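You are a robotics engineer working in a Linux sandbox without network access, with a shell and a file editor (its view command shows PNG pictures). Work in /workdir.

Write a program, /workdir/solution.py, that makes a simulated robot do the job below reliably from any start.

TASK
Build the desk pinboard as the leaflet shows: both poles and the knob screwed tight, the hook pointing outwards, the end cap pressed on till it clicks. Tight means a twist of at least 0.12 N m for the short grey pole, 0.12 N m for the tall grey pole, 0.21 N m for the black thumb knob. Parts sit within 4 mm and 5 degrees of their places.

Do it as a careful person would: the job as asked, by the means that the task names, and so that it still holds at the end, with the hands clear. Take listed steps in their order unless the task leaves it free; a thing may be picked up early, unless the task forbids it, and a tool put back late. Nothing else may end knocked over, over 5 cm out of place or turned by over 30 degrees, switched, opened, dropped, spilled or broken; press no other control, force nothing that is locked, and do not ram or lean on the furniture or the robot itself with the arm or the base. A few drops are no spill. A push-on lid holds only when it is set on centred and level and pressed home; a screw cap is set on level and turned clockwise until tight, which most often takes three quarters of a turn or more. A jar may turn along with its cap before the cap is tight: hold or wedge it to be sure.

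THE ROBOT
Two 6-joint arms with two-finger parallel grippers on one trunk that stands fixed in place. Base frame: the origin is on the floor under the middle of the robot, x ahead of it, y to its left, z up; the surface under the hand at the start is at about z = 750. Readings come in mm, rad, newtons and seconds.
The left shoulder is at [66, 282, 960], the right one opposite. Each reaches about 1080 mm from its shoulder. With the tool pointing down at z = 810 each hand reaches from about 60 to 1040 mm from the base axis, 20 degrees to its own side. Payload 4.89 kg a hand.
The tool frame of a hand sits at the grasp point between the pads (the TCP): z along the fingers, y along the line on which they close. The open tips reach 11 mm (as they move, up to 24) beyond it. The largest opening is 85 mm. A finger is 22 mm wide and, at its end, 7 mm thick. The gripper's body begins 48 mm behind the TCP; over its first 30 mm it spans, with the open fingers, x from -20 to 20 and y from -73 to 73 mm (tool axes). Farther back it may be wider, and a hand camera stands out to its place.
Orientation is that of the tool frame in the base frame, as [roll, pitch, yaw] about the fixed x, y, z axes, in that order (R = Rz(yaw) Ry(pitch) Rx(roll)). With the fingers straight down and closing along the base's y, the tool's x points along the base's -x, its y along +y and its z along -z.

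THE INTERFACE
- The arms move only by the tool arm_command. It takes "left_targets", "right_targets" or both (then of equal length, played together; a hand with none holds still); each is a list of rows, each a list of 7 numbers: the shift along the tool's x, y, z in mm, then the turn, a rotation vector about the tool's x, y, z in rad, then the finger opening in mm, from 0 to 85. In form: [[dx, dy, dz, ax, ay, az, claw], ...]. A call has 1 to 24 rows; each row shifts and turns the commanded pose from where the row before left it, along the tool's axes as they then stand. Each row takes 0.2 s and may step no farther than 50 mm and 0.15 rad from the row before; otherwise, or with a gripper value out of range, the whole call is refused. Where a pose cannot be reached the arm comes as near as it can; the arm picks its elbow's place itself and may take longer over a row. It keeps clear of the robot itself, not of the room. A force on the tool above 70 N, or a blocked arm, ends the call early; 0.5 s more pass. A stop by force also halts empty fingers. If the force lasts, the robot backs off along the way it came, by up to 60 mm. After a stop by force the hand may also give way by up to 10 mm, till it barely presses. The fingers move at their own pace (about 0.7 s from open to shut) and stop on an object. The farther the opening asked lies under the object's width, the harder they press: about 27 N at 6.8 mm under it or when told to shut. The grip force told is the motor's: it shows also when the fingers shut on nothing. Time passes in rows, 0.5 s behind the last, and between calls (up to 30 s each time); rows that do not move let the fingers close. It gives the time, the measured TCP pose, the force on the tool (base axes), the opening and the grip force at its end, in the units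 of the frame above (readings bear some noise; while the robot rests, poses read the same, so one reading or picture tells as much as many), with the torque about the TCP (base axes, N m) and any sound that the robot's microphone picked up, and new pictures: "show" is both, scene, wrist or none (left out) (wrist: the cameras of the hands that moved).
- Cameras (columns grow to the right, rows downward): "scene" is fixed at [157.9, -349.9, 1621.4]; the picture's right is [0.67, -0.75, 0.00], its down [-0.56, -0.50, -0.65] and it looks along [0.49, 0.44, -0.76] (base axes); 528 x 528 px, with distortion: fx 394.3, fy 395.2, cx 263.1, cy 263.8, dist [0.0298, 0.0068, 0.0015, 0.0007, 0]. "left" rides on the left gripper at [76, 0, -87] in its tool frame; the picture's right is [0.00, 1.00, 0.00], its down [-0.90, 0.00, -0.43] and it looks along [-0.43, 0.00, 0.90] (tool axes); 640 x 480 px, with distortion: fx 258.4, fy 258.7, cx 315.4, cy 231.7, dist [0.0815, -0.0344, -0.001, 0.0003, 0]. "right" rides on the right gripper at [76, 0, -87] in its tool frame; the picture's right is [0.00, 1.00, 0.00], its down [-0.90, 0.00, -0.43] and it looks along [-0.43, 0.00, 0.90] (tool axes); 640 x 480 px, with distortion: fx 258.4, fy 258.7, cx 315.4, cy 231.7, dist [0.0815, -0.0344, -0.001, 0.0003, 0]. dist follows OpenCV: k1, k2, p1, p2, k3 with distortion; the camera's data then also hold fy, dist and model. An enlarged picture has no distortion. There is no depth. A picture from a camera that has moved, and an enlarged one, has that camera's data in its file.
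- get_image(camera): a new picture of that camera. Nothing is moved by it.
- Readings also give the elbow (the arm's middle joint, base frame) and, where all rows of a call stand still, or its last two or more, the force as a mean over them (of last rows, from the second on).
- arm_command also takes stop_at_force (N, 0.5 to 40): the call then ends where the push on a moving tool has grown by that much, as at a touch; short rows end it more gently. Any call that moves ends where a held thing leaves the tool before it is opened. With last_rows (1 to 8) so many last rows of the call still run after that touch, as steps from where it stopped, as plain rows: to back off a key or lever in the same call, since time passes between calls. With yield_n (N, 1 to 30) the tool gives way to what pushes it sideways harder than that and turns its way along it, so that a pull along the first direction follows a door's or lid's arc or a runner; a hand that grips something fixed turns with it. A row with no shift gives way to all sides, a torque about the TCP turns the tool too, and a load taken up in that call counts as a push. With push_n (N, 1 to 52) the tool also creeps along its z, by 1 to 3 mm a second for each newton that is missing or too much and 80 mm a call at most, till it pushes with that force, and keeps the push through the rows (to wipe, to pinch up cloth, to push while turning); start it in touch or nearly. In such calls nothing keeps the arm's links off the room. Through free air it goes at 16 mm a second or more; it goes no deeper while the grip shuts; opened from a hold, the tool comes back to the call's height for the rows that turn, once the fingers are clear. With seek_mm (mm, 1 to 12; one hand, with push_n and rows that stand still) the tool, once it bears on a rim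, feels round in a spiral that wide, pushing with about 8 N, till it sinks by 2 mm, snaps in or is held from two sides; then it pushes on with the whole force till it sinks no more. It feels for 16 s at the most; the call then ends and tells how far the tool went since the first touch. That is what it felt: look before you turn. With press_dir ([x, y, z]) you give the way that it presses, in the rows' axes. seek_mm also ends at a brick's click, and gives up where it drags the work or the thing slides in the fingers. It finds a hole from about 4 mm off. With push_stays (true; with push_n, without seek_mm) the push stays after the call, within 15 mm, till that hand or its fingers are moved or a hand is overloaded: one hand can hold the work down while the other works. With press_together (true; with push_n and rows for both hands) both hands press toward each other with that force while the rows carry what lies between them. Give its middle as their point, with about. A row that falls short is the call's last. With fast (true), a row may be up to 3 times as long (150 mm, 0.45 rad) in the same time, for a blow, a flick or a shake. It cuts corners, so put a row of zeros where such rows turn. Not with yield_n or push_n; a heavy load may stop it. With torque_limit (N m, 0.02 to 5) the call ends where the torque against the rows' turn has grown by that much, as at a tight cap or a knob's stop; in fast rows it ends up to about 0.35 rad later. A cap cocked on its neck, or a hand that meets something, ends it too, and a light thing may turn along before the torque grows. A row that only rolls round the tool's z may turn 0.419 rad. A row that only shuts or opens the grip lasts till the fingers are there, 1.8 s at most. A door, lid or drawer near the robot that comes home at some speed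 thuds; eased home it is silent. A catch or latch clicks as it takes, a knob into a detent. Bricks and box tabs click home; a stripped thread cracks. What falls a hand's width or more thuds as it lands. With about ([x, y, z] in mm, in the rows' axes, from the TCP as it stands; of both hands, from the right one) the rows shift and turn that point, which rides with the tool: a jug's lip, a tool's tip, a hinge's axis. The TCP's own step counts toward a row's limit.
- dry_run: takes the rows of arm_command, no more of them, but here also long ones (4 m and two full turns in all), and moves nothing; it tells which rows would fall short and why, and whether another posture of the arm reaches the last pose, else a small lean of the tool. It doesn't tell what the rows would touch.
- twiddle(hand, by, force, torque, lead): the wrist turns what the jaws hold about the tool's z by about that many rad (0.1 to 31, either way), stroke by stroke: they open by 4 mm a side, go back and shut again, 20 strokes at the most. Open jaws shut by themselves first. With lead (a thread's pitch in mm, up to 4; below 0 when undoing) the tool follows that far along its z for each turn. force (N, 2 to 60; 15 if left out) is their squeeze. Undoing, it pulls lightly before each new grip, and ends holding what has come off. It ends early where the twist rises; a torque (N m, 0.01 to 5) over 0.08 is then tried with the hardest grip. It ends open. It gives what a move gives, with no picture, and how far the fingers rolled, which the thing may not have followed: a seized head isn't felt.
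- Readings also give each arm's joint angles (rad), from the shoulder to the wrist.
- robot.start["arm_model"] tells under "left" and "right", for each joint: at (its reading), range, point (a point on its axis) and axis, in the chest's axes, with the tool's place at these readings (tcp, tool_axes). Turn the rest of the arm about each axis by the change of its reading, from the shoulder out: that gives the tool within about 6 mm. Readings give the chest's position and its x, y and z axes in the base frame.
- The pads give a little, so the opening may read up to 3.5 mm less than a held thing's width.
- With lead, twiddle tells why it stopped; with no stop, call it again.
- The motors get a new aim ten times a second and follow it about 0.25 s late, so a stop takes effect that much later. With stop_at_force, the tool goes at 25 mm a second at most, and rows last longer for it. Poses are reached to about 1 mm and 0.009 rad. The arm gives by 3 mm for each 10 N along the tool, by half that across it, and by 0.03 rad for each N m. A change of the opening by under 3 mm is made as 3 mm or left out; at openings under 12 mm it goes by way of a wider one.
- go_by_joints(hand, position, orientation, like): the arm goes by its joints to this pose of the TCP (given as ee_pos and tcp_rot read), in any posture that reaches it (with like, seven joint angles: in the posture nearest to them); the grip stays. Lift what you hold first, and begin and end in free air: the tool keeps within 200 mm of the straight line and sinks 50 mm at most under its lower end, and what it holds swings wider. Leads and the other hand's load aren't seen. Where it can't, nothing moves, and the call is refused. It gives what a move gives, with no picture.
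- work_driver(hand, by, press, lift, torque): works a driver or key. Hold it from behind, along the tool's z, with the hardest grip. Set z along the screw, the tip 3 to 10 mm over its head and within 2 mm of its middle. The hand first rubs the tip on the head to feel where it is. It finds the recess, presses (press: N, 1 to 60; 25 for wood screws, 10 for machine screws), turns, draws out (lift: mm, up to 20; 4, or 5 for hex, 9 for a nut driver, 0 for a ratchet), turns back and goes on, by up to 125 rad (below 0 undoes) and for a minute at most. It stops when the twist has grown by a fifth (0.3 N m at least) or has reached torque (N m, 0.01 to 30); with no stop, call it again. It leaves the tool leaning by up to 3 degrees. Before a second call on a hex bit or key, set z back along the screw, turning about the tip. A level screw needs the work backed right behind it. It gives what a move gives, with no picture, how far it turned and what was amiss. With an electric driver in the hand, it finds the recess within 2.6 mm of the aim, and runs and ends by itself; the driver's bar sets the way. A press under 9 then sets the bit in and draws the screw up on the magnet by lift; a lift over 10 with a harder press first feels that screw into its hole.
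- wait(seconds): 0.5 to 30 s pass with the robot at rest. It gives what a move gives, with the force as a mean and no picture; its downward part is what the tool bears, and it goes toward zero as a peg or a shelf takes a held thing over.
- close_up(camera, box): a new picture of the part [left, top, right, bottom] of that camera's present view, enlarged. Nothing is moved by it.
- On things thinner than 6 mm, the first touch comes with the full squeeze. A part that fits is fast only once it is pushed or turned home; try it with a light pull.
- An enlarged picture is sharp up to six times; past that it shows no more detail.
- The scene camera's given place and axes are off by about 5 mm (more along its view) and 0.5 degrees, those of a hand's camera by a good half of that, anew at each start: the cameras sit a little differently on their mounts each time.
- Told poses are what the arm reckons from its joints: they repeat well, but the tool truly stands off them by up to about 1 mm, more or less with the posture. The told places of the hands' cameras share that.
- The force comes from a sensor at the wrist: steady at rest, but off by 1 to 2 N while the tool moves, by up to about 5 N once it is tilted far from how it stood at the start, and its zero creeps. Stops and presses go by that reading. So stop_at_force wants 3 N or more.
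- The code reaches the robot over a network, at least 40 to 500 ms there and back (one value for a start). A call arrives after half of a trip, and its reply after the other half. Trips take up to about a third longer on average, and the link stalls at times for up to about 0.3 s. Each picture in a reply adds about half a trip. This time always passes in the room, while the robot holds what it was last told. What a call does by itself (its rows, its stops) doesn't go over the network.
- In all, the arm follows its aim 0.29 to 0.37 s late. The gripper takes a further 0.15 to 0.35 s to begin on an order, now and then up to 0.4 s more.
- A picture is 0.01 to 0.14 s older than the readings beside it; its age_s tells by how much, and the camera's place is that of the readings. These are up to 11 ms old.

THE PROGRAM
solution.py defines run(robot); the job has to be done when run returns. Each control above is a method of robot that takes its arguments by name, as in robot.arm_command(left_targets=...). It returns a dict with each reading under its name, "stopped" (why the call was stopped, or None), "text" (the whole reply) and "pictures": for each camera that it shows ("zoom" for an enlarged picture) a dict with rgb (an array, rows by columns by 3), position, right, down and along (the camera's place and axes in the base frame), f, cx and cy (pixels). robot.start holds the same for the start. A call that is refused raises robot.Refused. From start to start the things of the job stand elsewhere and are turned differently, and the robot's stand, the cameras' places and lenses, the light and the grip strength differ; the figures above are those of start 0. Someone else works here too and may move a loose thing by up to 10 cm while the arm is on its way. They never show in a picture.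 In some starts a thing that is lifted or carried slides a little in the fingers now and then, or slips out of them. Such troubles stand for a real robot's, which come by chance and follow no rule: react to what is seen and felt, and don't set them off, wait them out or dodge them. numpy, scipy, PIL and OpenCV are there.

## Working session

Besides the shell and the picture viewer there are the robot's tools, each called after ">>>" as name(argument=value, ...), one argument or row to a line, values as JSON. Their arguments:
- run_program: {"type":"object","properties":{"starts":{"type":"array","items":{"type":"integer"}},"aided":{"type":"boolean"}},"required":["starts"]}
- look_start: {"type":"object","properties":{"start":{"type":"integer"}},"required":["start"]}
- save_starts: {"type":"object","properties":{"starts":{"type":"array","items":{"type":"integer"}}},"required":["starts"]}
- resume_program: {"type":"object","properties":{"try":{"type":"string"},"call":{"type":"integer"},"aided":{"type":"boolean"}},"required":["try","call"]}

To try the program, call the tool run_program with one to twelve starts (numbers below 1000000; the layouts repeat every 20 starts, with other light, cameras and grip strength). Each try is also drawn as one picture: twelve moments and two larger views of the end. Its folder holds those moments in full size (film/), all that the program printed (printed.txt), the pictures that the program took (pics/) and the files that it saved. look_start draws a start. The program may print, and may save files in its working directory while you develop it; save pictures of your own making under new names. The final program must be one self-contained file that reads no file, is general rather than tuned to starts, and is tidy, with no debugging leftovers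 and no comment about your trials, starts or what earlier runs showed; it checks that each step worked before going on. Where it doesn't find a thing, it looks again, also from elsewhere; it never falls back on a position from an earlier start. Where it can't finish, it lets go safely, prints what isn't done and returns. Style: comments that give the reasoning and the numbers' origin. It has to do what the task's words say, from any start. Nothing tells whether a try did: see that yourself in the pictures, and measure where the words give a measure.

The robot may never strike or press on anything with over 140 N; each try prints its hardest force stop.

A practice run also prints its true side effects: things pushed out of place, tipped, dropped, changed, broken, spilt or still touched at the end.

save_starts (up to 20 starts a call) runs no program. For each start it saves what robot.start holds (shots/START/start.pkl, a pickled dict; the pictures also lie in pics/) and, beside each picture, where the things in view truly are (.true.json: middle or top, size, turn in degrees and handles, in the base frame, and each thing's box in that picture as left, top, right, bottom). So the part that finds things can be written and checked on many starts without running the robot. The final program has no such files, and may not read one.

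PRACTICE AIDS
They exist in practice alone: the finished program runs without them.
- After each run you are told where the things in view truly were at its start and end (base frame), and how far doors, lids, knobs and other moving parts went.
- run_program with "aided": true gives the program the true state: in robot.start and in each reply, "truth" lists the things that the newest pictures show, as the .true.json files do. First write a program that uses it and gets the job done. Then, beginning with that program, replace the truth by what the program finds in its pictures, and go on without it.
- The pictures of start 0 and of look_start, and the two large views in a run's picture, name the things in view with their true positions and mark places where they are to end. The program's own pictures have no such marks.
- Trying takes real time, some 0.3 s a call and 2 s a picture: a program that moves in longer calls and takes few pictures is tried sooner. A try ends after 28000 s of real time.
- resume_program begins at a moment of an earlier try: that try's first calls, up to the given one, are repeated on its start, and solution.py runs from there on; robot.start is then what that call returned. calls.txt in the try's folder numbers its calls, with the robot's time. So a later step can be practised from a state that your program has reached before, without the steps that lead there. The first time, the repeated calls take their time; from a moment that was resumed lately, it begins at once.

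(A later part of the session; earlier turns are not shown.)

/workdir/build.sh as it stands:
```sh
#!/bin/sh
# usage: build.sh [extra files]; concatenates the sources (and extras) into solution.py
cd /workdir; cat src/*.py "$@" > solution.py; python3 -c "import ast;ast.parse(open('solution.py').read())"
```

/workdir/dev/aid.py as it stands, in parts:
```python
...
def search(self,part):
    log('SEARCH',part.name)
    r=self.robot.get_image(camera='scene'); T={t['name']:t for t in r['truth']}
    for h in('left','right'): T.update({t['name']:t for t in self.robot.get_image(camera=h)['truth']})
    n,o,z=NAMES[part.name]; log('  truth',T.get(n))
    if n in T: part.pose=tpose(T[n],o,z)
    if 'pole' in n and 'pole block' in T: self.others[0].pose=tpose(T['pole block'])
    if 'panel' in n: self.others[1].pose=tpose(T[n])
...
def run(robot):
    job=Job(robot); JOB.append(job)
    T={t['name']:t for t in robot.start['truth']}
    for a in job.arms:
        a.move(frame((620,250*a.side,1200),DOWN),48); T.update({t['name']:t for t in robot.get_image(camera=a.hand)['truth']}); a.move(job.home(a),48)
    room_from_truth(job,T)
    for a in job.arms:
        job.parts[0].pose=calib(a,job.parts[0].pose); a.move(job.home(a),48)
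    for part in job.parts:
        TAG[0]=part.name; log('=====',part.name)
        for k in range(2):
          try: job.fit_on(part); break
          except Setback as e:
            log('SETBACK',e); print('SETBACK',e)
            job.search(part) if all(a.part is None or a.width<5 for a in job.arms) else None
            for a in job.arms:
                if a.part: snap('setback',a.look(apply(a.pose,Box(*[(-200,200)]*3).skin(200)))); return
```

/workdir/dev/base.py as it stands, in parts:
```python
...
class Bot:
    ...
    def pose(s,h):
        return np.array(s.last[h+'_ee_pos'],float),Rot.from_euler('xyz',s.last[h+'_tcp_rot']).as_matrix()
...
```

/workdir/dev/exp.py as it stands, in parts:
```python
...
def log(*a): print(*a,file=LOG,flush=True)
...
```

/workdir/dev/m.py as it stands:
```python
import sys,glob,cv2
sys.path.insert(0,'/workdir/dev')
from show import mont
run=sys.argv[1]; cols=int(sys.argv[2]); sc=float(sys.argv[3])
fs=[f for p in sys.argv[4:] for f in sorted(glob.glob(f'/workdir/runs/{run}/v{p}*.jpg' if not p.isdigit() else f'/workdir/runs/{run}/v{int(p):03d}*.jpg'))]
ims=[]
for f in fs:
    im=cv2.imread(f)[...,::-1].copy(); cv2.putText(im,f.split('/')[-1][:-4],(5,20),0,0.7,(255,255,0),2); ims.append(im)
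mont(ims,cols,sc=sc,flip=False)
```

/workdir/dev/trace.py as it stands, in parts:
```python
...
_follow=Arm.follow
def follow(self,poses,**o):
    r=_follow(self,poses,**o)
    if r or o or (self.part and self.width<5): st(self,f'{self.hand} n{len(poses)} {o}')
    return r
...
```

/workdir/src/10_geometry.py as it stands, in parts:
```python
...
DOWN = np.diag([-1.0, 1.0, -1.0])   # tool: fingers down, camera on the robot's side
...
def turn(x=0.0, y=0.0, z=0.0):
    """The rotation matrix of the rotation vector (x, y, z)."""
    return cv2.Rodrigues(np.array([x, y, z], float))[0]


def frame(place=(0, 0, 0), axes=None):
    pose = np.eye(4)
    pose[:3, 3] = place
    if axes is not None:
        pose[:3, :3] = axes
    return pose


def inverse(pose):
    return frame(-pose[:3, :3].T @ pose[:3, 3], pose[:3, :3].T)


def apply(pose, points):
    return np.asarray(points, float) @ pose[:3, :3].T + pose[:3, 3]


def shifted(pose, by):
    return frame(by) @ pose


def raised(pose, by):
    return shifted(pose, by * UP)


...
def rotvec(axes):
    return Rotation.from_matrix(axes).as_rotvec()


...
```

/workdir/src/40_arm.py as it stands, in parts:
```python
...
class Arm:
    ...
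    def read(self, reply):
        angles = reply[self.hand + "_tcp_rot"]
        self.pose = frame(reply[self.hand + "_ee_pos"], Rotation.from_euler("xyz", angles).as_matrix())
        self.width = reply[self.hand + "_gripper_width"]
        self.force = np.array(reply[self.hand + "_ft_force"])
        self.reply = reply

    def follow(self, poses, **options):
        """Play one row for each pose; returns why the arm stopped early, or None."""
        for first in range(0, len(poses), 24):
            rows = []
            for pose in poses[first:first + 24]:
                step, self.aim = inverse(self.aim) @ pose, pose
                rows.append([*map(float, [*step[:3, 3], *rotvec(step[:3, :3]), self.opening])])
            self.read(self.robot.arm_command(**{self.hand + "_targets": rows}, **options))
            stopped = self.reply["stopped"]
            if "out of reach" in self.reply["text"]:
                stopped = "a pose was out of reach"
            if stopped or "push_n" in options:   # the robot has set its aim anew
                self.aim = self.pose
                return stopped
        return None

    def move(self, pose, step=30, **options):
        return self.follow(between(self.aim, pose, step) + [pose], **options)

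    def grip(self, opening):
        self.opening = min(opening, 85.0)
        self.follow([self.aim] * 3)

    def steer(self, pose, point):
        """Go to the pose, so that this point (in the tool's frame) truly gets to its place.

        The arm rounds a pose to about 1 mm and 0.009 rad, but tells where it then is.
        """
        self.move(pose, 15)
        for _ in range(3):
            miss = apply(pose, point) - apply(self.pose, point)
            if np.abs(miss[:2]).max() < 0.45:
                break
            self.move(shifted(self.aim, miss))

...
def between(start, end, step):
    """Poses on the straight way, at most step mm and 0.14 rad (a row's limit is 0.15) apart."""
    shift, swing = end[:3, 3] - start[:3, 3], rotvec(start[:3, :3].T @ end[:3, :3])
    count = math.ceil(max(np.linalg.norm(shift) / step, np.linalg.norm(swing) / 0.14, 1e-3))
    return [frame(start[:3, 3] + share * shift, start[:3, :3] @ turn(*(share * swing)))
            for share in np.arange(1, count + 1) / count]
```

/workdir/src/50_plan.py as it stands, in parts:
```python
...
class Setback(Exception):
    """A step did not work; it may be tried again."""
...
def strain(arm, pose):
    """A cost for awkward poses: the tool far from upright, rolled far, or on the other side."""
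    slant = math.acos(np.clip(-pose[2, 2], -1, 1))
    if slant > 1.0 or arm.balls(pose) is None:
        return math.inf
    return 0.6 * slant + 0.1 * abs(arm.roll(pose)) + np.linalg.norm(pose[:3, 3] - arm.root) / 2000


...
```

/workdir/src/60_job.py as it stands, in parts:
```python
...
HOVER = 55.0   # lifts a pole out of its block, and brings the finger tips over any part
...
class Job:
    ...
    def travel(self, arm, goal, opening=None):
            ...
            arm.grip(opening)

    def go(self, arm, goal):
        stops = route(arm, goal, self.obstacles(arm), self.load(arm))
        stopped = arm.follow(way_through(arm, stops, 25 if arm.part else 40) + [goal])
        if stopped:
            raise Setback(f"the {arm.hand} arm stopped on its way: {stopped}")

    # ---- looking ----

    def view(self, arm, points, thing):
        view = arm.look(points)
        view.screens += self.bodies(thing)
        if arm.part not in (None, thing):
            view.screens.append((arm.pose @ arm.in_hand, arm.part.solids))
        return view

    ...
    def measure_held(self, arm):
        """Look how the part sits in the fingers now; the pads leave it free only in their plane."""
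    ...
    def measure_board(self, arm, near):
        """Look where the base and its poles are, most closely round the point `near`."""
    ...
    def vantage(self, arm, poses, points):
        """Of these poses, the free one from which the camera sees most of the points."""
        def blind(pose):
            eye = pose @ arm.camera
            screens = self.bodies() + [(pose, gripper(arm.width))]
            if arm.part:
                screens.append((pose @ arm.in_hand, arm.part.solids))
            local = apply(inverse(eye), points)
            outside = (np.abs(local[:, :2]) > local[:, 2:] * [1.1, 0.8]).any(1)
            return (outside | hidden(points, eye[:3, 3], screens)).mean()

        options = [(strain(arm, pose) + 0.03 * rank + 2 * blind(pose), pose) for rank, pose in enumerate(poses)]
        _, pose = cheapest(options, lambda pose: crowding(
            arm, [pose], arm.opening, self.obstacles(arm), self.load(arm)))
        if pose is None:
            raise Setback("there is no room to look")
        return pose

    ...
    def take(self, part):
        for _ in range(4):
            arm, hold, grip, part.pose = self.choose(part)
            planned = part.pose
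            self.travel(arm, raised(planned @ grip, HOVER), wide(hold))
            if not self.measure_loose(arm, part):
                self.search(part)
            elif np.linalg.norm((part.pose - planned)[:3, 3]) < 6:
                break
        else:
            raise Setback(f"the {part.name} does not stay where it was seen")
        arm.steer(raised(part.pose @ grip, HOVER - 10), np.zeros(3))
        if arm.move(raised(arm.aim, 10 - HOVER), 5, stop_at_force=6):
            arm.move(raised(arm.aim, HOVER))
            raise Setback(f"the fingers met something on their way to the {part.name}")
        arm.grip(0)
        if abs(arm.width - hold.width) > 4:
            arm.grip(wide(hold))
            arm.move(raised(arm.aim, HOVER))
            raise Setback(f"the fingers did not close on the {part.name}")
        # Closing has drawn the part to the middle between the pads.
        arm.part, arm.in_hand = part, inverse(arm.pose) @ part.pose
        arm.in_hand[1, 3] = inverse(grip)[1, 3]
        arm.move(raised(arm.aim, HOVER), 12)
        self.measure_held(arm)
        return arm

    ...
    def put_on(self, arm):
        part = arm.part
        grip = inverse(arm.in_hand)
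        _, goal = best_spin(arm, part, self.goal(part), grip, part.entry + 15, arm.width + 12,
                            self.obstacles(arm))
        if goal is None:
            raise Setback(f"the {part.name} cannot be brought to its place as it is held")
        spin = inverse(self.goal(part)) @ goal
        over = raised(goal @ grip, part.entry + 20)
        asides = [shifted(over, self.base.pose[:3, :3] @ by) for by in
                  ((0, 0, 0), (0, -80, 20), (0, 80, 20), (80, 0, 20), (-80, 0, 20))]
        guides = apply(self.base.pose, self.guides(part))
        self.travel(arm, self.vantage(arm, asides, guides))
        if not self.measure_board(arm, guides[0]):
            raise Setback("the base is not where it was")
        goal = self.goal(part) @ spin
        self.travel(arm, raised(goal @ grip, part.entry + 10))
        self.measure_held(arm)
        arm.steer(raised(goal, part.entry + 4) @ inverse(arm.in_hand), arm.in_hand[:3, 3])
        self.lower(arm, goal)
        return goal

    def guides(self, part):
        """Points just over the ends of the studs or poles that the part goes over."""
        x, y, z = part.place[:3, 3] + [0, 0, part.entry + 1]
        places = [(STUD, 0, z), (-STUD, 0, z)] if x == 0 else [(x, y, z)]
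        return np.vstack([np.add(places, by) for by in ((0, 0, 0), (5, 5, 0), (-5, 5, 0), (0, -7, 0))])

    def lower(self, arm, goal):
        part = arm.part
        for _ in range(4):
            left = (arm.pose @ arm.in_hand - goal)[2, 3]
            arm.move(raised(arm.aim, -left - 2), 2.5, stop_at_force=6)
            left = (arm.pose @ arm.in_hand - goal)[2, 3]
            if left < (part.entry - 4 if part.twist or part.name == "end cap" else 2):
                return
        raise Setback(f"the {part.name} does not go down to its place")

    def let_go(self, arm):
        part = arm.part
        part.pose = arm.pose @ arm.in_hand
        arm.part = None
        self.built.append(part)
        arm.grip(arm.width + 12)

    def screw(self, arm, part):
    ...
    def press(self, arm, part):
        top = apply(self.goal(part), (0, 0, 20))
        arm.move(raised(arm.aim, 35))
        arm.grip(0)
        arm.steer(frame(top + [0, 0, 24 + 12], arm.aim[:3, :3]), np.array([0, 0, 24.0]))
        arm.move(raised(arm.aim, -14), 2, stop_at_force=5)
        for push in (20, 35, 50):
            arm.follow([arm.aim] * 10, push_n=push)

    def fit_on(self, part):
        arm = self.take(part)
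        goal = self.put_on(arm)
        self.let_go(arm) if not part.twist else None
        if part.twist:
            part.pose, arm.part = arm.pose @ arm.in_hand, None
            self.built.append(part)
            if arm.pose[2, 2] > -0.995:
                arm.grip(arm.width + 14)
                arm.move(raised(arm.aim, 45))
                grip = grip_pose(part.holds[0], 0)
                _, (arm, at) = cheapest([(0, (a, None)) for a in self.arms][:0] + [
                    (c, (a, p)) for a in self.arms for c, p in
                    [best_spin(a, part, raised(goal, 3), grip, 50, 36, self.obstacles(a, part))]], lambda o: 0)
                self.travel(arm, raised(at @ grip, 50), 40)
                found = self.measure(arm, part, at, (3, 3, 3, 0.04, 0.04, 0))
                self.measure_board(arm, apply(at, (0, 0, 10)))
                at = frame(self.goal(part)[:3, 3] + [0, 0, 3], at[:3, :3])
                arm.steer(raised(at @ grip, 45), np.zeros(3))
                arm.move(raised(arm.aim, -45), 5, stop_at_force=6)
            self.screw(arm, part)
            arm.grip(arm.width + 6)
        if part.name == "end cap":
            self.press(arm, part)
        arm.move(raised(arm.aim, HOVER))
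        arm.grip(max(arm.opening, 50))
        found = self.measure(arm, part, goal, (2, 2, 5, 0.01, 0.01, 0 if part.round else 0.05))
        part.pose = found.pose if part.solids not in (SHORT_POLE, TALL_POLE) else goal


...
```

```bash
cd /workdir/runs && for s in 9 13 8; do echo "#### $s"; cut -c1-260 010_start$s/log.txt | sed 's/  */ /g'; done
```

```text
#### 9
cal left [-3.2 4.03 0.09] r[-0.05 0.05 -0.14] [542.86 31.39 750. ] r[ 0. -0.07 -90.27] 0.32073867769527076
cal right [ 1.14 -0.97 3.13] r[ 0.23 -0.05 0.01] [543.11 30.1 750. ] r[ -0. -0.11 -90.35] 0.27037376772429184
===== ledge
 choose ledge: left Hold(x=0, y=-39, floor=6, width=48, heading=0) lean 0 roll 1.09 (0.5s)
 fit v1 ledge_loose [543.21 31.64 749.93] r[ -0. -0.11 -90.3 ] sup 0.87 n486 shift [ 0.1 1.54 -0.07] r[ 0. -0. 0.05]
 [left n10 {'stop_at_force': 6}] t68 p[504.5 31.8 777.4] F[-0.1 -0.4 0.3] T[ 0.07 -0.02 0.02] w70.3 
 [shut] t71 p[504.5 31.7 777.5] F[-0.2 -0.1 0.3] T[-0.28 -0.11 0.05] w48.0 
 fit v2 ledge_held [542.84 31.94 804.94] r[ 0.15 -0.13 -90.24] sup 0.81 n308 shift [ 0.03 -0.53 0.26] r[-0.11 0.08 -0.06]
 fit v3 ledge_board [681.73 45.39 750.02] r[ 0. 0. -88.58] sup 0.97 n60 shift [-0.57 -0.01 0.02] r[0. 0. 0.42]
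 fit v5 ledge_held [682.11 45.72 791.89] r[ -0.53 -0.32 -88.98] sup 0.78 n306 shift [-0.11 0.03 -0.57] r[-0.02 -0.49 0.11]
 [left n11 {'stop_at_force': 6}] t89 p[643.1 44.5 791.4] F[-0.1 0.6 -0.7] T[0. 0. 0.05] w48.0 rel [-0.06 -0.08 0.16] r[ 0.15 -0.36 0.12] STOP stopped in row 11 (left hand): the force on the tool changed by as much as 
 fit v6 ledge_fit_on [681.91 45.73 764.37] r[ -0.03 -0.21 -88.27] sup 0.88 n466 shift [0.18 0.34 0.35] r[-0.16 -0.12 0.31]
===== short pole
 choose short pole: right Hold(x=0, y=0, floor=115, width=16, heading=0) lean 0 roll -0.74 (0.1s)
 fit v7 shortpole_loose [ 701.61 -289.53 756.25] r[-0.06 0.07 42. ] sup 0.71 n361 shift [0.61 0.47 0.25] r[-0.08 0.04 0. ]
 [right n10 {'stop_at_force': 6}] t113 p[ 701.4 -289.4 895.3] F[0.2 0.2 0.2] T[-0.02 0.03 0.03] w38.4 
 [shut] t115 p[ 701.4 -289.4 895.5] F[0.6 0.4 0.4] T[-0.04 0.07 0.02] w15.6 
 fit v8 shortpole_held [ 701.56 -289.52 810.24] r[-0.15 0.37 42. ] sup 0.77 n337 shift [-0.66 -0.97 1.01] r[-0.02 0.31 -0. ]
 fit v9 shortpole_board [681.86 45.55 750.31] r[ 0. 0. -88.37] sup 0.78 n571 shift [0.13 0.15 0.29] r[0. 0. 0.21]
 fit v11 shortpole_held [674.12 182.88 792.55] r[ 0.3 0.17 31.92] sup 0.78 n315 shift [ 0.33 0.36 -1.31] r[-0.17 -0.19 -0. ]
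 [right n9 {'stop_at_force': 6}] t136 p[678.3 180.8 911.6] F[ 0.6 2.7 -0.3] T[-0.1 -0.02 0.04] w15.6 rel [-1.2 0.55 4.34] r[ 0.2 0.27 120.35] STOP stopped in row 7 (right hand): the force on the tool changed by as much as 
 [screwed] t245 p[677.5 180.9 909. ] F[ 0.3 0.5 -0.2] T[-0.08 0.04 0.01] w24.7 STOP the twist at the wrist rose to the torque asked for ['fingers rolled: 6.667', 'strokes: 5', 'stopped: the twist at the wrist rose to the torque asked for']
 fit v12 shortpole_fit_on [678.14 180.5 769.01] r[-0.07 0.01 31.63] sup 0.81 n425 shift [0.12 0.01 0.7 ] r[-0.06 -0.01 0. ]
===== tall pole
 choose tall pole: right Hold(x=0, y=0, floor=158, width=16, heading=0) lean 0 roll -0.06 (0.1s)
 fit v13 tallpole_loose [ 700.06 -353.91 755.9 ] r[-0.09 -0.32 -3. ] sup 0.66 n384 shift [ 2.06 0.09 -0.1 ] r[-0.1 -0.32 0. ]
 [right n10 {'stop_at_force': 6}] t266 p[ 699.5 -353.7 937.7] F[0.5 0.7 0.8] T[-0.11 0.08 0. ] w37.7 
 [shut] t268 p[ 699.5 -353.7 937.8] F[0.6 0.7 0.8] T[-0.12 0.08 0.01] w16.1 
 fit v14 tallpole_held [ 699.31 -354.19 809.29] r[-0.07 0.52 -3. ] sup 0.76 n363 shift [-1.71 0.34 1.53] r[-0. 0.84 0. ]
 fit v15 tallpole_board [681.83 44.99 749.85] r[ 0. 0. -88.45] sup 0.80 n612 shift [-0.03 -0.55 -0.45] r[ 0. 0. -0.08]
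 fit v17 tallpole_held [684.13 -90.86 789.99] r[ 0.01 0.43 16.6 ] sup 0.74 n360 shift [0.02 0.1 0.09] r[ 0.03 0.31 -0. ]
 [right n9 {'stop_at_force': 6}] t287 p[686.1 -90.3 962.8] F[0.4 0.3 1.2] T[-0.08 -0.03 0. ] w16.1 rel [ 0.23 0.86 11.44] r[ -0.28 0.22 105.05] STOP stopped in row 6 (right hand): the force on the tool changed by as much as 
 [right n7 {'stop_at_force': 6}] t289 p[686.1 -90.2 962.8] F[0.2 0.4 0.6] T[-0.06 -0.01 0. ] w16.1 rel [ 0.04 1.22 11.44] r[ -0.17 0.14 104.94] STOP stopped in row 3 (right hand): the force on the tool changed by as much as 
 [right n7 {'stop_at_force': 6}] t291 p[686.1 -90.2 962.8] F[0. 0.1 1.1] T[-0.02 -0.01 -0.01] w16.1 rel [ 0.04 1.22 11.44] r[ -0.17 0.14 104.94] STOP stopped in row 3 (right hand): the force on the tool changed by as much as 
 [right n7 {'stop_at_force': 6}] t292 p[686.3 -90.1 962.8] F[0.3 0.3 1.3] T[-0.03 -0.03 -0.01] w16.1 rel [-0.15 1.77 11.44] r[ -0.06 0.06 104.94] STOP stopped in row 4 (right hand): the force on the tool changed by as much as 
SETBACK the tall pole does not go down to its place
#### 13
cal left [ 0.37 0.99 -3.67] r[ 0.27 -0.2 -0.18] [602.31 46.85 750. ] r[ 0.01 -0.05 -89.1 ] 0.3103048738417893
cal right [-1.41 -1.72 1.64] r[-0.01 -0.36 0.27] [601.93 45.18 750. ] r[ 0.01 -0.08 -89.17] 0.29577335114920916
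===== ledge
 choose ledge: left Hold(x=0, y=-39, floor=6, width=48, heading=0) lean 0 roll 1.13 (0.5s)
 fit v1 ledge_loose [602.68 46.58 750.51] r[ 0.01 -0.08 -89.14] sup 0.89 n487 shift [0.75 1.4 0.51] r[-0. -0. 0.02]
 [left n10 {'stop_at_force': 6}] t57 p[563.7 45.9 778. ] F[-0.1 0.5 0.4] T[-0.09 -0.03 0.02] w70.5 
 [shut] t59 p[563.6 45.9 778. ] F[0.6 0.3 0.1] T[-0.02 0.05 0. ] w48.1 
 fit v2 ledge_held [603.58 46.82 805.49] r[ 0.06 -0.14 -89.24] sup 0.77 n331 shift [-0.01 1.21 -0.14] r[-0.06 -0.12 0.1 ]
 fit v3 ledge_board [723.41 66.06 750.32] r[ 0. 0. -88.8] sup 0.91 n75 shift [ 1.11 -2.35 0.32] r[0. 0. 0.2]
 fit v5 ledge_held [723.95 66.72 790.99] r[ 0.29 0.25 -88.88] sup 0.82 n338 shift [-0.23 -0.29 -0.35] r[0.09 0.22 0.05]
 [left n11 {'stop_at_force': 6}] t72 p[683.4 64.9 808.6] F[-0.8 0.3 1.9] T[ 0.33 -0.01 0.16] w48.1 rel [ 0.55 0.12 17.54] r[ 0.43 0.06 -0.2 ] STOP stopped in row 5 (left hand): the force on the tool changed by as much as w 
 [left n9 {'stop_at_force': 6}] t73 p[683.6 64.8 808.5] F[-0.3 0.6 1.2] T[-0.08 -0.01 0.02] w48.1 rel [ 0.57 0.37 17.52] r[ 0.55 0.06 -0.09] STOP stopped in row 3 (left hand): the force on the tool changed by as much as w 
 [left n9 {'stop_at_force': 6}] t74 p[683.8 64.7 808.6] F[-0.6 0.4 0.6] T[-0.22 -0.07 -0.02] w48.1 rel [ 0.68 0.51 17.54] r[ 0.43 0.06 -0.09] STOP stopped in row 3 (left hand): the force on the tool changed by as much as w 
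 [left n9 {'stop_at_force': 6}] t76 p[683. 64.8 808.5] F[-0.2 0. 0.5] T[0. 0. 0.07] w48.1 rel [ 0.56 -0.18 17.6 ] r[ 0.66 0.06 -0.08] STOP stopped in row 3 (left hand): the force on the tool changed by as much as w 
SETBACK the ledge does not go down to its place
#### 8
cal left [0.41 0.79 5.47] r[ 0.07 -0.08 -0.04] [507.77 99.21 750. ] r[ 0.03 -0.04 -88.24] 0.37177186845197396
cal right [ 2.17 -0.32 -5.19] r[0.06 0.33 0.45] [507.15 100.14 750. ] r[ 0.03 -0.08 -88.42] 0.302927863359259
===== ledge
 choose ledge: left Hold(x=30, y=-39, floor=6, width=48, heading=3.141592653589793) lean 0 roll -2.06 (0.5s)
 fit v1 ledge_loose [507.9 99.36 750. ] r[ 0.03 -0.08 -88.23] sup 0.91 n455 shift [ 0.74 -0.77 0. ] r[-0. -0. 0.2]
 [left n10 {'stop_at_force': 6}] t56 p[470.2 68. 777.8] F[-0.3 -0.1 0.6] T[ 0.01 -0.07 0.02] w70.3 
 [shut] t58 p[470.2 68. 778. ] F[-1. 0.1 0.6] T[-0.22 -0.16 -0.06] w47.9 
 fit v2 ledge_held [508.43 99.56 805.17] r[ 0.34 -0.3 -87.99] sup 0.81 n193 shift [ 0. -0.16 0.09] r[ 0.34 -0.17 -0.23]
 fit v3 ledge_board [621.51 50.94 750.23] r[ 0. 0. 102.39] sup 0.66 n274 shift [-0.7 -1.21 0.23] r[0. 0. 0.39]
 fit v5 ledge_held [622.05 50.82 791.57] r[ -0.06 -0.49 102.41] sup 0.79 n177 shift [-1.62 -0.24 -0.37] r[-0.37 0.19 0.1 ]
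 [left n11 {'stop_at_force': 6}] t75 p[653.6 90.4 791.8] F[-1.2 0.6 0.6] T[-0.26 -0.22 -0.04] w47.9 rel [-0.12 -0.47 -0.26] r[-0.02 -0.11 0.02] STOP stopped in row 11 (left hand): the force on the tool changed by as much as 
 fit v6 ledge_fit_on [622.1 51.1 764.34] r[ 0.24 -0.01 102.44] sup 0.83 n421 shift [0.59 0.16 0.11] r[0.14 0.16 0.05]
===== short pole
 choose short pole: right Hold(x=0, y=0, floor=115, width=16, heading=0) lean 0 roll -0.62 (0.2s)
 fit v7 shortpole_loose [ 549.44 -202.36 755.82] r[ 0.01 0. 45. ] sup 0.80 n345 shift [-0.56 0.64 -0.18] r[ 0.01 0. -0. ]
 [right n10 {'stop_at_force': 6}] t97 p[ 549.3 -202.3 895.4] F[-0.1 0.3 -0.2] T[-0.05 -0.02 -0.02] w38.1 
 [shut] t99 p[ 549.3 -202.4 895.5] F[ 0.1 -0.2 0.1] T[-0.07 -0.06 -0.01] w15.7 
 fit v8 shortpole_held [ 549.02 -202.01 809.84] r[-0.4 0.36 45. ] sup 0.86 n313 shift [-1.18 0.32 0.89] r[ 0.23 0.47 -0. ]
 fit v9 shortpole_board [621.74 51.95 750.44] r[ 0. 0. 102.35] sup 0.88 n496 shift [0.23 1.01 0.21] r[ 0. 0. -0.04]
 fit v11 shortpole_held [648.53 -76.4 793.9 ] r[ 0.32 -0.25 12.8 ] sup 0.87 n310 shift [ 1.08 0.03 -0.96] r[ 0. -0.18 0. ]
 [right n9 {'stop_at_force': 6}] t112 p[651.1 -80.8 911.4] F[2.6 1.4 0.3] T[-0.15 -0.04 -0.02] w15.7 rel [ 0.03 -1.46 3.36] r[ -0.26 -0.36 -89.55] STOP stopped in row 8 (right hand): the force on the tool changed by as much as 
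 [screwed] t222 p[650.5 -80.5 908.3] F[ 0.1 0.5 -0.1] T[-0.1 -0.01 -0.01] w24.8 STOP the twist at the wrist rose to the torque asked for ['fingers rolled: 6.737', 'strokes: 5', 'stopped: the twist at the wrist rose to the torque asked for']
 fit v12 shortpole_fit_on [650.42 -79.97 768.6 ] r[-0.02 0.05 12.35] sup 0.80 n404 shift [-0.19 -0.05 0.16] r[-0.03 0.05 -0. ]
===== tall pole
 choose tall pole: right Hold(x=0, y=0, floor=158, width=16, heading=0) lean 0 roll 0.04 (0.1s)
 fit v13 tallpole_loose [ 551.38 -266.58 755.81] r[-0.04 -0.44 0. ] sup 0.71 n377 shift [ 1.38 0.42 -0.19] r[-0.04 -0.44 0. ]
 [right n10 {'stop_at_force': 6}] t237 p[ 549.6 -266.1 938.2] F[0.2 0.6 0.2] T[-0.11 0.01 0. ] w37.4 
 [shut] t239 p[ 549.6 -266.1 938.2] F[0.1 0.4 0. ] T[-0.06 0.01 -0.01] w16.1 
 fit v14 tallpole_held [ 550.27 -266.86 809.44] r[-0.41 0.56 -0. ] sup 0.75 n323 shift [-1.77 0.54 1.48] r[0.25 1. 0. ]
 [right n21 {}] t246 p[ 513.7 163.9 1004.5] F[ 0.1 0.5 -0.3] T[-0.08 0. -0.02] w0.0 rel [-1.05 80.55 52.21] r[ 0.09 0.14 -59.95] STOP stopped in row 20 (right hand): the held thing left the tool; the commanded 
SETBACK the right arm stopped on its way: stopped in row 20 (right hand): the held thing left the tool; the commanded pose is now the measured one
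SEARCH tall pole
 truth {'name': 'tall grey pole', 'centre': [549.0, 241.0, 758.0], 'size': [16.0, 16.0, 202.0], 'yaw': -14.0, 'tilt': 90, 'foot_top_z': [748.0, 769.0]}
```

```bash
cd /workdir
cp runs/010_start13/v003* runs/010_start9/v101_a.jpg; cp runs/010_start13/v004* runs/010_start9/v102_a.jpg; python3 dev/m.py 010_start9 3 0.8 101 102 13 14 16 17
cat > dev/e3.py <<'EOF'
def run(robot):
    a=Arm(robot,'right')
    def rep(t):
        d=inverse(frame(a.aim[:3,3]))@a.pose
        log(t,'aim',a.aim[:3,3],'pos',a.pose[:3,3],'err',a.pose[:3,3]-a.aim[:3,3],'rot mrad',1e3*rotvec(a.pose[:3,:3]@a.aim[:3,:3].T))
    a.move(frame((680,-90,1000),turn(z=0.4)@DOWN)); rep('start')
    for k in range(12): a.move(raised(a.aim,-2.5)); rep('z')
    for k in range(10): a.move(shifted(a.aim,(0.25,0,0))); rep('x')
    for k in range(10): a.move(shifted(a.aim,(0,0.25,0))); rep('y')
    for k in range(12): a.move(a.aim@frame(axes=turn(y=0.002))); rep('ry')
    for k in range(6): a.move(a.aim@frame(axes=turn(z=0.003))); rep('rz')
    for k in range(4): a.move(raised(a.aim,-5),2.5,stop_at_force=6); rep('zs')
    for k in range(3): a.move(a.aim); rep('stay')
EOF
./build.sh dev/exp.py dev/e3.py
```

```text
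(no output)
```

>>> run_program(
  starts=[9],
  aided=true,
)

```text
start 9: the program ran to its end; ended at 90 s after 58 calls; force stops 0; side effects: none; picture: runs/011_start9/film.png
truly, at the start (base frame, mm): pinboard base middle [659.0, 45.0, 765.0], turned -89.0 degrees; pen ledge middle [517.0, 31.0, 760.0], turned -90.0 degrees; pink felt panel middle [817.0, 330.0, 816.0], turned -99.0 degrees; headset hook middle [713.0, 322.0, 761.0], turned -106.0 degrees; purple spacer middle [688.0, -183.0, 772.0], turned 112.0 degrees; small maple shelf middle [556.0, 386.0, 761.0], turned 83.0 degrees; teal pen cup middle [628.0, 499.0, 781.0], turned 46.0 degrees; short grey pole middle [701.0, -290.0, 828.0], turned -93.0 degrees; tall grey pole middle [698.0, -354.0, 857.0], turned -93.0 degrees; cream end cap middle [488.0, -193.0, 760.0], turned 104.0 degrees; black thumb knob middle [501.0, -397.0, 760.0], turned 160.0 degrees; pole block middle [700.0, -322.0, 768.0], turned -93.0 degrees; yellow card pack middle [700.0, -485.0, 760.0], turned -6.0 degrees; pinboard leaflet middle [843.0, -152.0, 895.0], turned -91.0 degrees; board wiper middle [560.0, -485.0, 760.0], turned 4.0 degrees; panel rest middle [817.0, 330.0, 764.0], turned -99.0 degrees
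truly, at the end (base frame, mm): pinboard base middle [659.0, 45.0, 765.0], turned -89.0 degrees; pen ledge middle [517.0, 31.0, 760.0], turned -90.0 degrees; pink felt panel middle [817.0, 330.0, 816.0], turned -99.0 degrees; headset hook middle [713.0, 322.0, 761.0], turned -106.0 degrees; purple spacer middle [688.0, -183.0, 772.0], turned 112.0 degrees; small maple shelf middle [556.0, 386.0, 761.0], turned 83.0 degrees; teal pen cup middle [628.0, 499.0, 781.0], turned 46.0 degrees; short grey pole middle [701.0, -290.0, 828.0], turned -93.0 degrees; tall grey pole middle [698.0, -354.0, 857.0], turned -93.0 degrees; cream end cap middle [488.0, -193.0, 760.0], turned 104.0 degrees; black thumb knob middle [501.0, -397.0, 760.0], turned 160.0 degrees; pinboard leaflet middle [843.0, -152.0, 895.0], turned -91.0 degrees; pole block middle [700.0, -322.0, 768.0], turned -93.0 degrees; panel rest middle [817.0, 330.0, 764.0], turned -99.0 degrees; yellow card pack middle [700.0, -485.0, 760.0], turned -6.0 degrees
```

View /workdir/pics/a.png

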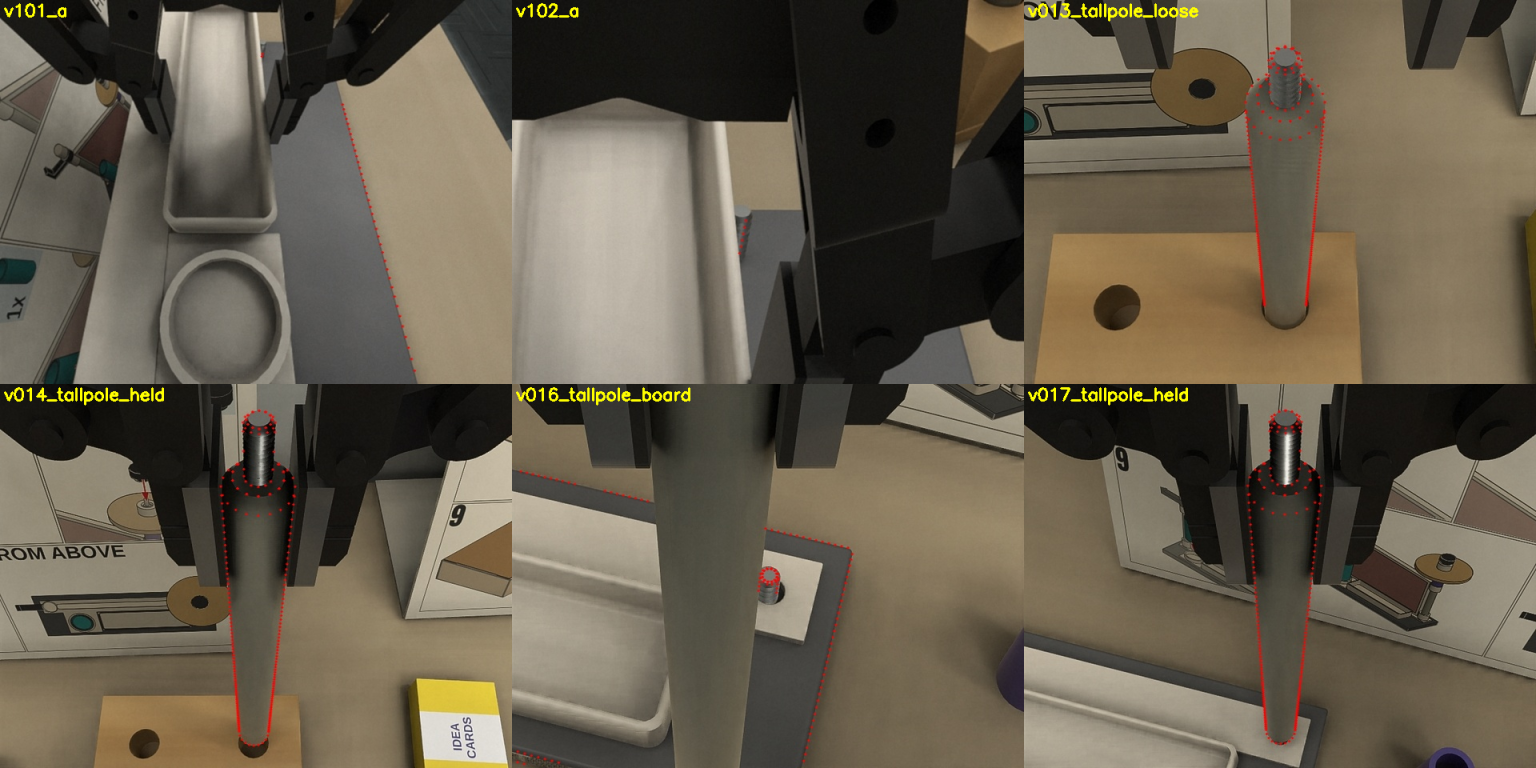

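```bash
cd /workdir && sed 's/  */ /g' runs/011_start9/log.txt
```

```text
start aim [ 680. -90. 1000.] pos [ 679.5 -89.7 1000.2] err [-0.5 0.3 0.2] rot mrad [-0.23 2.07 0.59]
z aim [680. -90. 997.5] pos [680. -90.3 997.4] err [ 0. -0.3 -0.1] rot mrad [ 1.47 0.62 -0.41]
z aim [680. -90. 995.] pos [679.8 -90. 995.6] err [-0.2 0. 0.6] rot mrad [ 1.47 0.62 -0.41]
z aim [680. -90. 992.5] pos [679.9 -89.8 992.3] err [-0.1 0.2 -0.2] rot mrad [ 0.69 2.46 -0.41]
z aim [680. -90. 990.] pos [679.9 -89.9 990.3] err [-0.1 0.1 0.3] rot mrad [ 0.69 2.46 -0.41]
z aim [680. -90. 987.5] pos [679.7 -90.1 987.4] err [-0.3 -0.1 -0.1] rot mrad [ 1.47 0.62 -0.41]
z aim [680. -90. 985.] pos [679.8 -89.8 985.1] err [-0.2 0.2 0.1] rot mrad [ 1.47 0.62 -0.41]
z aim [680. -90. 982.5] pos [679.7 -90. 982.9] err [-0.3 0. 0.4] rot mrad [ 1.47 0.62 -0.41]
z aim [680. -90. 980.] pos [679.9 -89.8 980. ] err [-0.1 0.2 0. ] rot mrad [ 0.69 2.46 -0.41]
z aim [680. -90. 977.5] pos [679.8 -90. 978. ] err [-0.2 0. 0.5] rot mrad [ 0.69 2.46 -0.41]
z aim [680. -90. 975.] pos [679.9 -90. 974.9] err [-0.1 0. -0.1] rot mrad [ 0.69 2.46 -0.41]
z aim [680. -90. 972.5] pos [679.7 -90.1 972.9] err [-0.3 -0.1 0.4] rot mrad [ 0.69 2.46 -0.41]
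z aim [680. -90. 970.] pos [679.9 -90. 970.2] err [-0.1 0. 0.2] rot mrad [ 0.69 2.46 -0.41]
x aim [680.25 -90. 970. ] pos [679.9 -90. 970.3] err [-0.35 0. 0.3 ] rot mrad [ 1.47 0.62 -0.41]
x aim [680.5 -90. 970. ] pos [679.9 -90. 970.3] err [-0.6 0. 0.3] rot mrad [ 1.47 0.62 -0.41]
x aim [680.75 -90. 970. ] pos [680.8 -90.6 970.1] err [ 0.05 -0.6 0.1 ] rot mrad [ 0.69 2.46 -0.41]
x aim [681. -90. 970.] pos [680.8 -90.6 970.1] err [-0.2 -0.6 0.1] rot mrad [ 0.69 2.46 -0.41]
x aim [681.25 -90. 970. ] pos [681. -90. 970.1] err [-0.25 0. 0.1 ] rot mrad [ 0.69 2.46 -0.41]
x aim [681.5 -90. 970. ] pos [681. -90. 970.1] err [-0.5 0. 0.1] rot mrad [ 0.69 2.46 -0.41]
x aim [681.75 -90. 970. ] pos [681. -90. 970.2] err [-0.75 0. 0.2 ] rot mrad [ 0.69 2.46 -0.41]
x aim [682. -90. 970.] pos [681. -90. 970.2] err [-1. 0. 0.2] rot mrad [ 1.47 0.62 -0.41]
x aim [682.25 -90. 970. ] pos [682.1 -90.5 970.1] err [-0.15 -0.5 0.1 ] rot mrad [ 0.69 2.46 -0.41]
x aim [682.5 -90. 970. ] pos [682. -90.5 970.2] err [-0.5 -0.5 0.2] rot mrad [ 1.47 0.62 -0.41]
y aim [682.5 -89.75 970. ] pos [682.6 -89.5 970.1] err [0.1 0.25 0.1 ] rot mrad [ 0.69 2.46 -0.41]
y aim [682.5 -89.5 970. ] pos [682.5 -89.6 970.1] err [ 0. -0.1 0.1] rot mrad [ 1.47 0.62 -0.41]
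y aim [682.5 -89.25 970. ] pos [682.5 -89.6 970. ] err [ 0. -0.35 0. ] rot mrad [ 1.47 0.62 -0.41]
y aim [682.5 -89. 970. ] pos [682.5 -89.6 970.1] err [ 0. -0.6 0.1] rot mrad [ 1.47 0.62 -0.41]
y aim [682.5 -88.75 970. ] pos [681.7 -89.1 970.3] err [-0.8 -0.35 0.3 ] rot mrad [ 1.47 0.62 -0.41]
y aim [682.5 -88.5 970. ] pos [681.7 -89.1 970.3] err [-0.8 -0.6 0.3] rot mrad [ 1.47 0.62 -0.41]
y aim [682.5 -88.25 970. ] pos [682.4 -88.2 969.9] err [-0.1 0.05 -0.1 ] rot mrad [ 1.47 0.62 -0.41]
y aim [682.5 -88. 970. ] pos [682.3 -88.3 969.9] err [-0.2 -0.3 -0.1] rot mrad [ 1.47 0.62 -0.41]
y aim [682.5 -87.75 970. ] pos [682.4 -88.3 970. ] err [-0.1 -0.55 0. ] rot mrad [ 1.47 0.62 -0.41]
y aim [682.5 -87.5 970. ] pos [682.4 -88.3 970. ] err [-0.1 -0.8 0. ] rot mrad [ 1.47 0.62 -0.41]
ry aim [682.5 -87.5 970. ] pos [682.4 -88.3 970. ] err [-0.1 -0.8 0. ] rot mrad [ 2.25 -1.22 -0.41]
ry aim [682.5 -87.5 970. ] pos [682.3 -88.3 969.9] err [-0.2 -0.8 -0.1] rot mrad [ 3.02 -3.06 -0.41]
ry aim [682.5 -87.5 970. ] pos [682.3 -88.3 969.9] err [-0.2 -0.8 -0.1] rot mrad [ 3.8 -4.91 -0.41]
ry aim [682.5 -87.5 970. ] pos [682.3 -88.2 970. ] err [-0.2 -0.7 0. ] rot mrad [-3.7 -0.48 -0.38]
ry aim [682.5 -87.5 970. ] pos [682.4 -88.2 970. ] err [-0.1 -0.7 0. ] rot mrad [-2.92 -2.32 -0.37]
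ry aim [682.5 -87.5 970. ] pos [682.4 -88.2 970. ] err [-0.1 -0.7 0. ] rot mrad [-2.14 -4.16 -0.37]
ry aim [682.5 -87.5 970. ] pos [682.5 -88.2 970. ] err [ 0. -0.7 0. ] rot mrad [ 5.93 0.33 -0.48]
ry aim [682.5 -87.5 970. ] pos [682.5 -88.3 970. ] err [ 0. -0.8 0. ] rot mrad [ 6.71 -1.51 -0.49]
ry aim [682.5 -87.5 970. ] pos [682.5 -88.2 970. ] err [ 0. -0.7 0. ] rot mrad [-0.62 2.99 -0.42]
ry aim [682.5 -87.5 970. ] pos [682.5 -88.2 970. ] err [ 0. -0.7 0. ] rot mrad [ 0.16 1.15 -0.42]
ry aim [682.5 -87.5 970. ] pos [682.5 -88.2 970. ] err [ 0. -0.7 0. ] rot mrad [ 0.94 -0.69 -0.42]
ry aim [682.5 -87.5 970. ] pos [682.5 -88.2 970. ] err [ 0. -0.7 0. ] rot mrad [ 1.71 -2.53 -0.42]
rz aim [682.5 -87.5 970. ] pos [682.5 -88.2 970. ] err [ 0. -0.7 0. ] rot mrad [ 1.78 -2.51 2.58]
rz aim [682.5 -87.5 970. ] pos [682.5 -88.2 970. ] err [ 0. -0.7 0. ] rot mrad [ 1.84 -2.48 5.58]
rz aim [682.5 -87.5 970. ] pos [682.6 -88.2 970. ] err [ 0.1 -0.7 0. ] rot mrad [ 1.89 -2.46 -0.42]
rz aim [682.5 -87.5 970. ] pos [682.6 -88.2 970. ] err [ 0.1 -0.7 0. ] rot mrad [ 1.95 -2.44 2.58]
rz aim [682.5 -87.5 970. ] pos [682.5 -88.2 970. ] err [ 0. -0.7 0. ] rot mrad [ 2.02 -2.41 5.58]
rz aim [682.5 -87.5 970. ] pos [682.5 -88.2 970.1] err [ 0. -0.7 0.1] rot mrad [ 1.9 -2.47 0.58]
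zs aim [682.5 -87.5 965. ] pos [682.5 -88.2 965.2] err [ 0. -0.7 0.2] rot mrad [ 1.9 -2.47 0.58]
zs aim [682.5 -87.5 960. ] pos [682.5 -88. 960.6] err [ 0. -0.5 0.6] rot mrad [ 1.9 -2.47 0.58]
zs aim [682.5 -87.5 955. ] pos [682.6 -88.2 955.7] err [ 0.1 -0.7 0.7] rot mrad [ 1.9 -2.47 0.58]
zs aim [682.5 -87.5 950. ] pos [682.5 -88.5 950.2] err [ 0. -1. 0.2] rot mrad [ 1.9 -2.47 0.58]
stay aim [682.5 -87.5 950. ] pos [682.6 -88.4 950.4] err [ 0.1 -0.9 0.4] rot mrad [ 1.9 -2.47 0.58]
stay aim [682.5 -87.5 950. ] pos [682.6 -88.4 950.3] err [ 0.1 -0.9 0.3] rot mrad [ 1.9 -2.47 0.58]
stay aim [682.5 -87.5 950. ] pos [682.6 -88.4 950.3] err [ 0.1 -0.9 0.3] rot mrad [ 1.9 -2.47 0.58]
```

```bash
cd /workdir
python3 - <<'EOF'
p='/workdir/src/40_arm.py'; s=open(p).read()
a=s.index('    def follow('); b=s.index('    # ---- looking')
s=s[:a]+'''    def follow(self, poses, **options):
        """Play one row for each pose; returns why the arm stopped early, or None."""
        for first in range(0, len(poses), 24):
            rows = []
            for pose in poses[first:first + 24]:
                step, self.aim = inverse(self.aim) @ pose, pose
                rows.append([*map(float, [*step[:3, 3], *rotvec(step[:3, :3]), self.opening])])
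            self.read(self.robot.arm_command(**{self.hand + "_targets": rows}, **options))
            stopped = self.reply["stopped"]
            if "out of reach" in self.reply["text"]:
                stopped = "a pose was out of reach"
            if stopped and "on the row's line" in stopped:   # a touch, always on an upright way
                self.aim = raised(self.aim, (self.pose - self.aim)[2, 3])
            elif stopped or "push_n" in options:
                self.aim = self.pose
            if stopped:
                return stopped
        return None

    def move(self, pose, step=30, **options):
        return self.follow(between(self.aim, pose, step) + [pose], **options)

    def lift(self, by, step=15):
        return self.move(raised(self.aim, by), step)

    def feel_down(self, by, step=2.5, force=6):
        """Go down till something is touched; short rows keep the touch gentle."""
        return self.move(raised(self.aim, -by), step, stop_at_force=force)

    def grip(self, opening):
        self.opening = min(opening, 85.0)
        self.follow([self.aim] * 3)

'''+s[b:]
open(p,'w').write(s)

p='/workdir/src/60_job.py'; s=open(p).read()
s=s.replace('''        arm.steer(raised(part.pose @ grip, HOVER - 10), np.zeros(3))
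        if arm.move(raised(arm.aim, 10 - HOVER), 5, stop_at_force=6):''','''        arm.move(raised(part.pose @ grip, HOVER - 10))
        if arm.feel_down(HOVER - 10, 5):''')
a=s.index('        asides = '); b=s.index('    def guides(')
s=s[:a]+'''        asides = sorted(product((0, -70, 70), (0, -80, 80), (10, 80)), key=np.linalg.norm)
        guides = apply(self.base.pose, self.guides(part))
        self.travel(arm, self.vantage(
            arm, [shifted(over, self.base.pose[:3, :3] @ by) for by in asides], guides))
        if not self.measure_board(arm, guides[0]):
            raise Setback("the base is not where it was")
        goal = self.goal(part) @ spin
        self.travel(arm, raised(goal @ grip, part.entry + 10))
        self.line_up(arm, raised(goal, part.entry + 10))
        self.lower(arm, goal)
        return goal

    def line_up(self, arm, wanted):
        """Bring the held part to this pose as the camera sees it.

        The arm rounds its turns to 0.009 rad, which is 1.7 mm at the tall pole's foot. So
        the last correction is a mere shift, taken from a picture made after the last turn.
        """
        for _ in range(3):
            self.measure_held(arm)
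            seen = arm.pose @ arm.in_hand
            if np.linalg.norm(rotvec(seen[:3, :3].T @ wanted[:3, :3])) < 0.008:
                break
            arm.move(wanted @ inverse(arm.in_hand), 10)
        else:
            self.measure_held(arm)
            seen = arm.pose @ arm.in_hand
        arm.move(frame((arm.pose + wanted - seen)[:3, 3], arm.aim[:3, :3]), 10)

'''+s[b:]
a=s.index('    def lower('); b=s.index('    def let_go(')
s=s[:a]+'''    def lower(self, arm, goal):
        """Lower the held part on to its place; where it lands on a rim, peck round for the hole."""
        part = arm.part
        enough = part.entry - 5 if part.twist or part.name == "end cap" else 2
        centre, best, tries = arm.aim, math.inf, 0
        while tries < len(PECKS):
            arm.feel_down((arm.pose @ arm.in_hand - goal)[2, 3] + 2)
            left = (arm.pose @ arm.in_hand - goal)[2, 3]
            if left < enough:
                return
            if left < best - 2:
                centre, best, tries = arm.aim, left, 0
            arm.follow([raised(arm.aim, 3), shifted(centre, (*PECKS[tries], 3))])
            tries += 1
        raise Setback(f"the {part.name} does not go down to its place")

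'''+s[b:]
s=s.replace('''LEANS = ''','''# A stud finds its hole from about 1 mm off, so two rings of tries cover an error of 3 mm.
PECKS = [(radius * math.cos(angle), radius * math.sin(angle)) for radius, count in ((1.1, 6), (2.2, 12))
         for angle in np.arange(count) * 2 * math.pi / count]
LEANS = ''')
s=s.replace('''        arm.steer(frame(top + [0, 0, 24 + 12], arm.aim[:3, :3]), np.array([0, 0, 24.0]))
        arm.move(raised(arm.aim, -14), 2, stop_at_force=5)
        for push in (20, 35, 50):
            arm.follow([arm.aim] * 10, push_n=push)''','''        arm.move(frame(top + [0, 0, 12] - 24 * arm.aim[:3, 2], arm.aim[:3, :3]))
        arm.feel_down(14, 2)
        for push in (20, 35, 50):
            arm.follow([arm.aim] * 10, push_n=push, press_dir=[*map(float, -arm.aim[2, :3])])''')
s=s.replace("arm.steer(raised(at @ grip, 45), np.zeros(3))","arm.move(raised(at @ grip, 45))")
s=s.replace("strain(arm, pose) + 0.03 * rank + 2 * blind(pose)","strain(arm, pose) + 0.01 * rank + 2 * blind(pose)")
open(p,'w').write(s)
p='/workdir/dev/aid.py'; s=open(p).read()
s=s.replace("            job.search(part) if all(a.part is None or a.width<5 for a in job.arms) else None\n","            job.search(part)\n            if 'no grip' in str(e): return\n")
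open(p,'w').write(s)
EOF
./build.sh dev/exp.py dev/trace.py dev/aid.py
```

```text
(no output)
```

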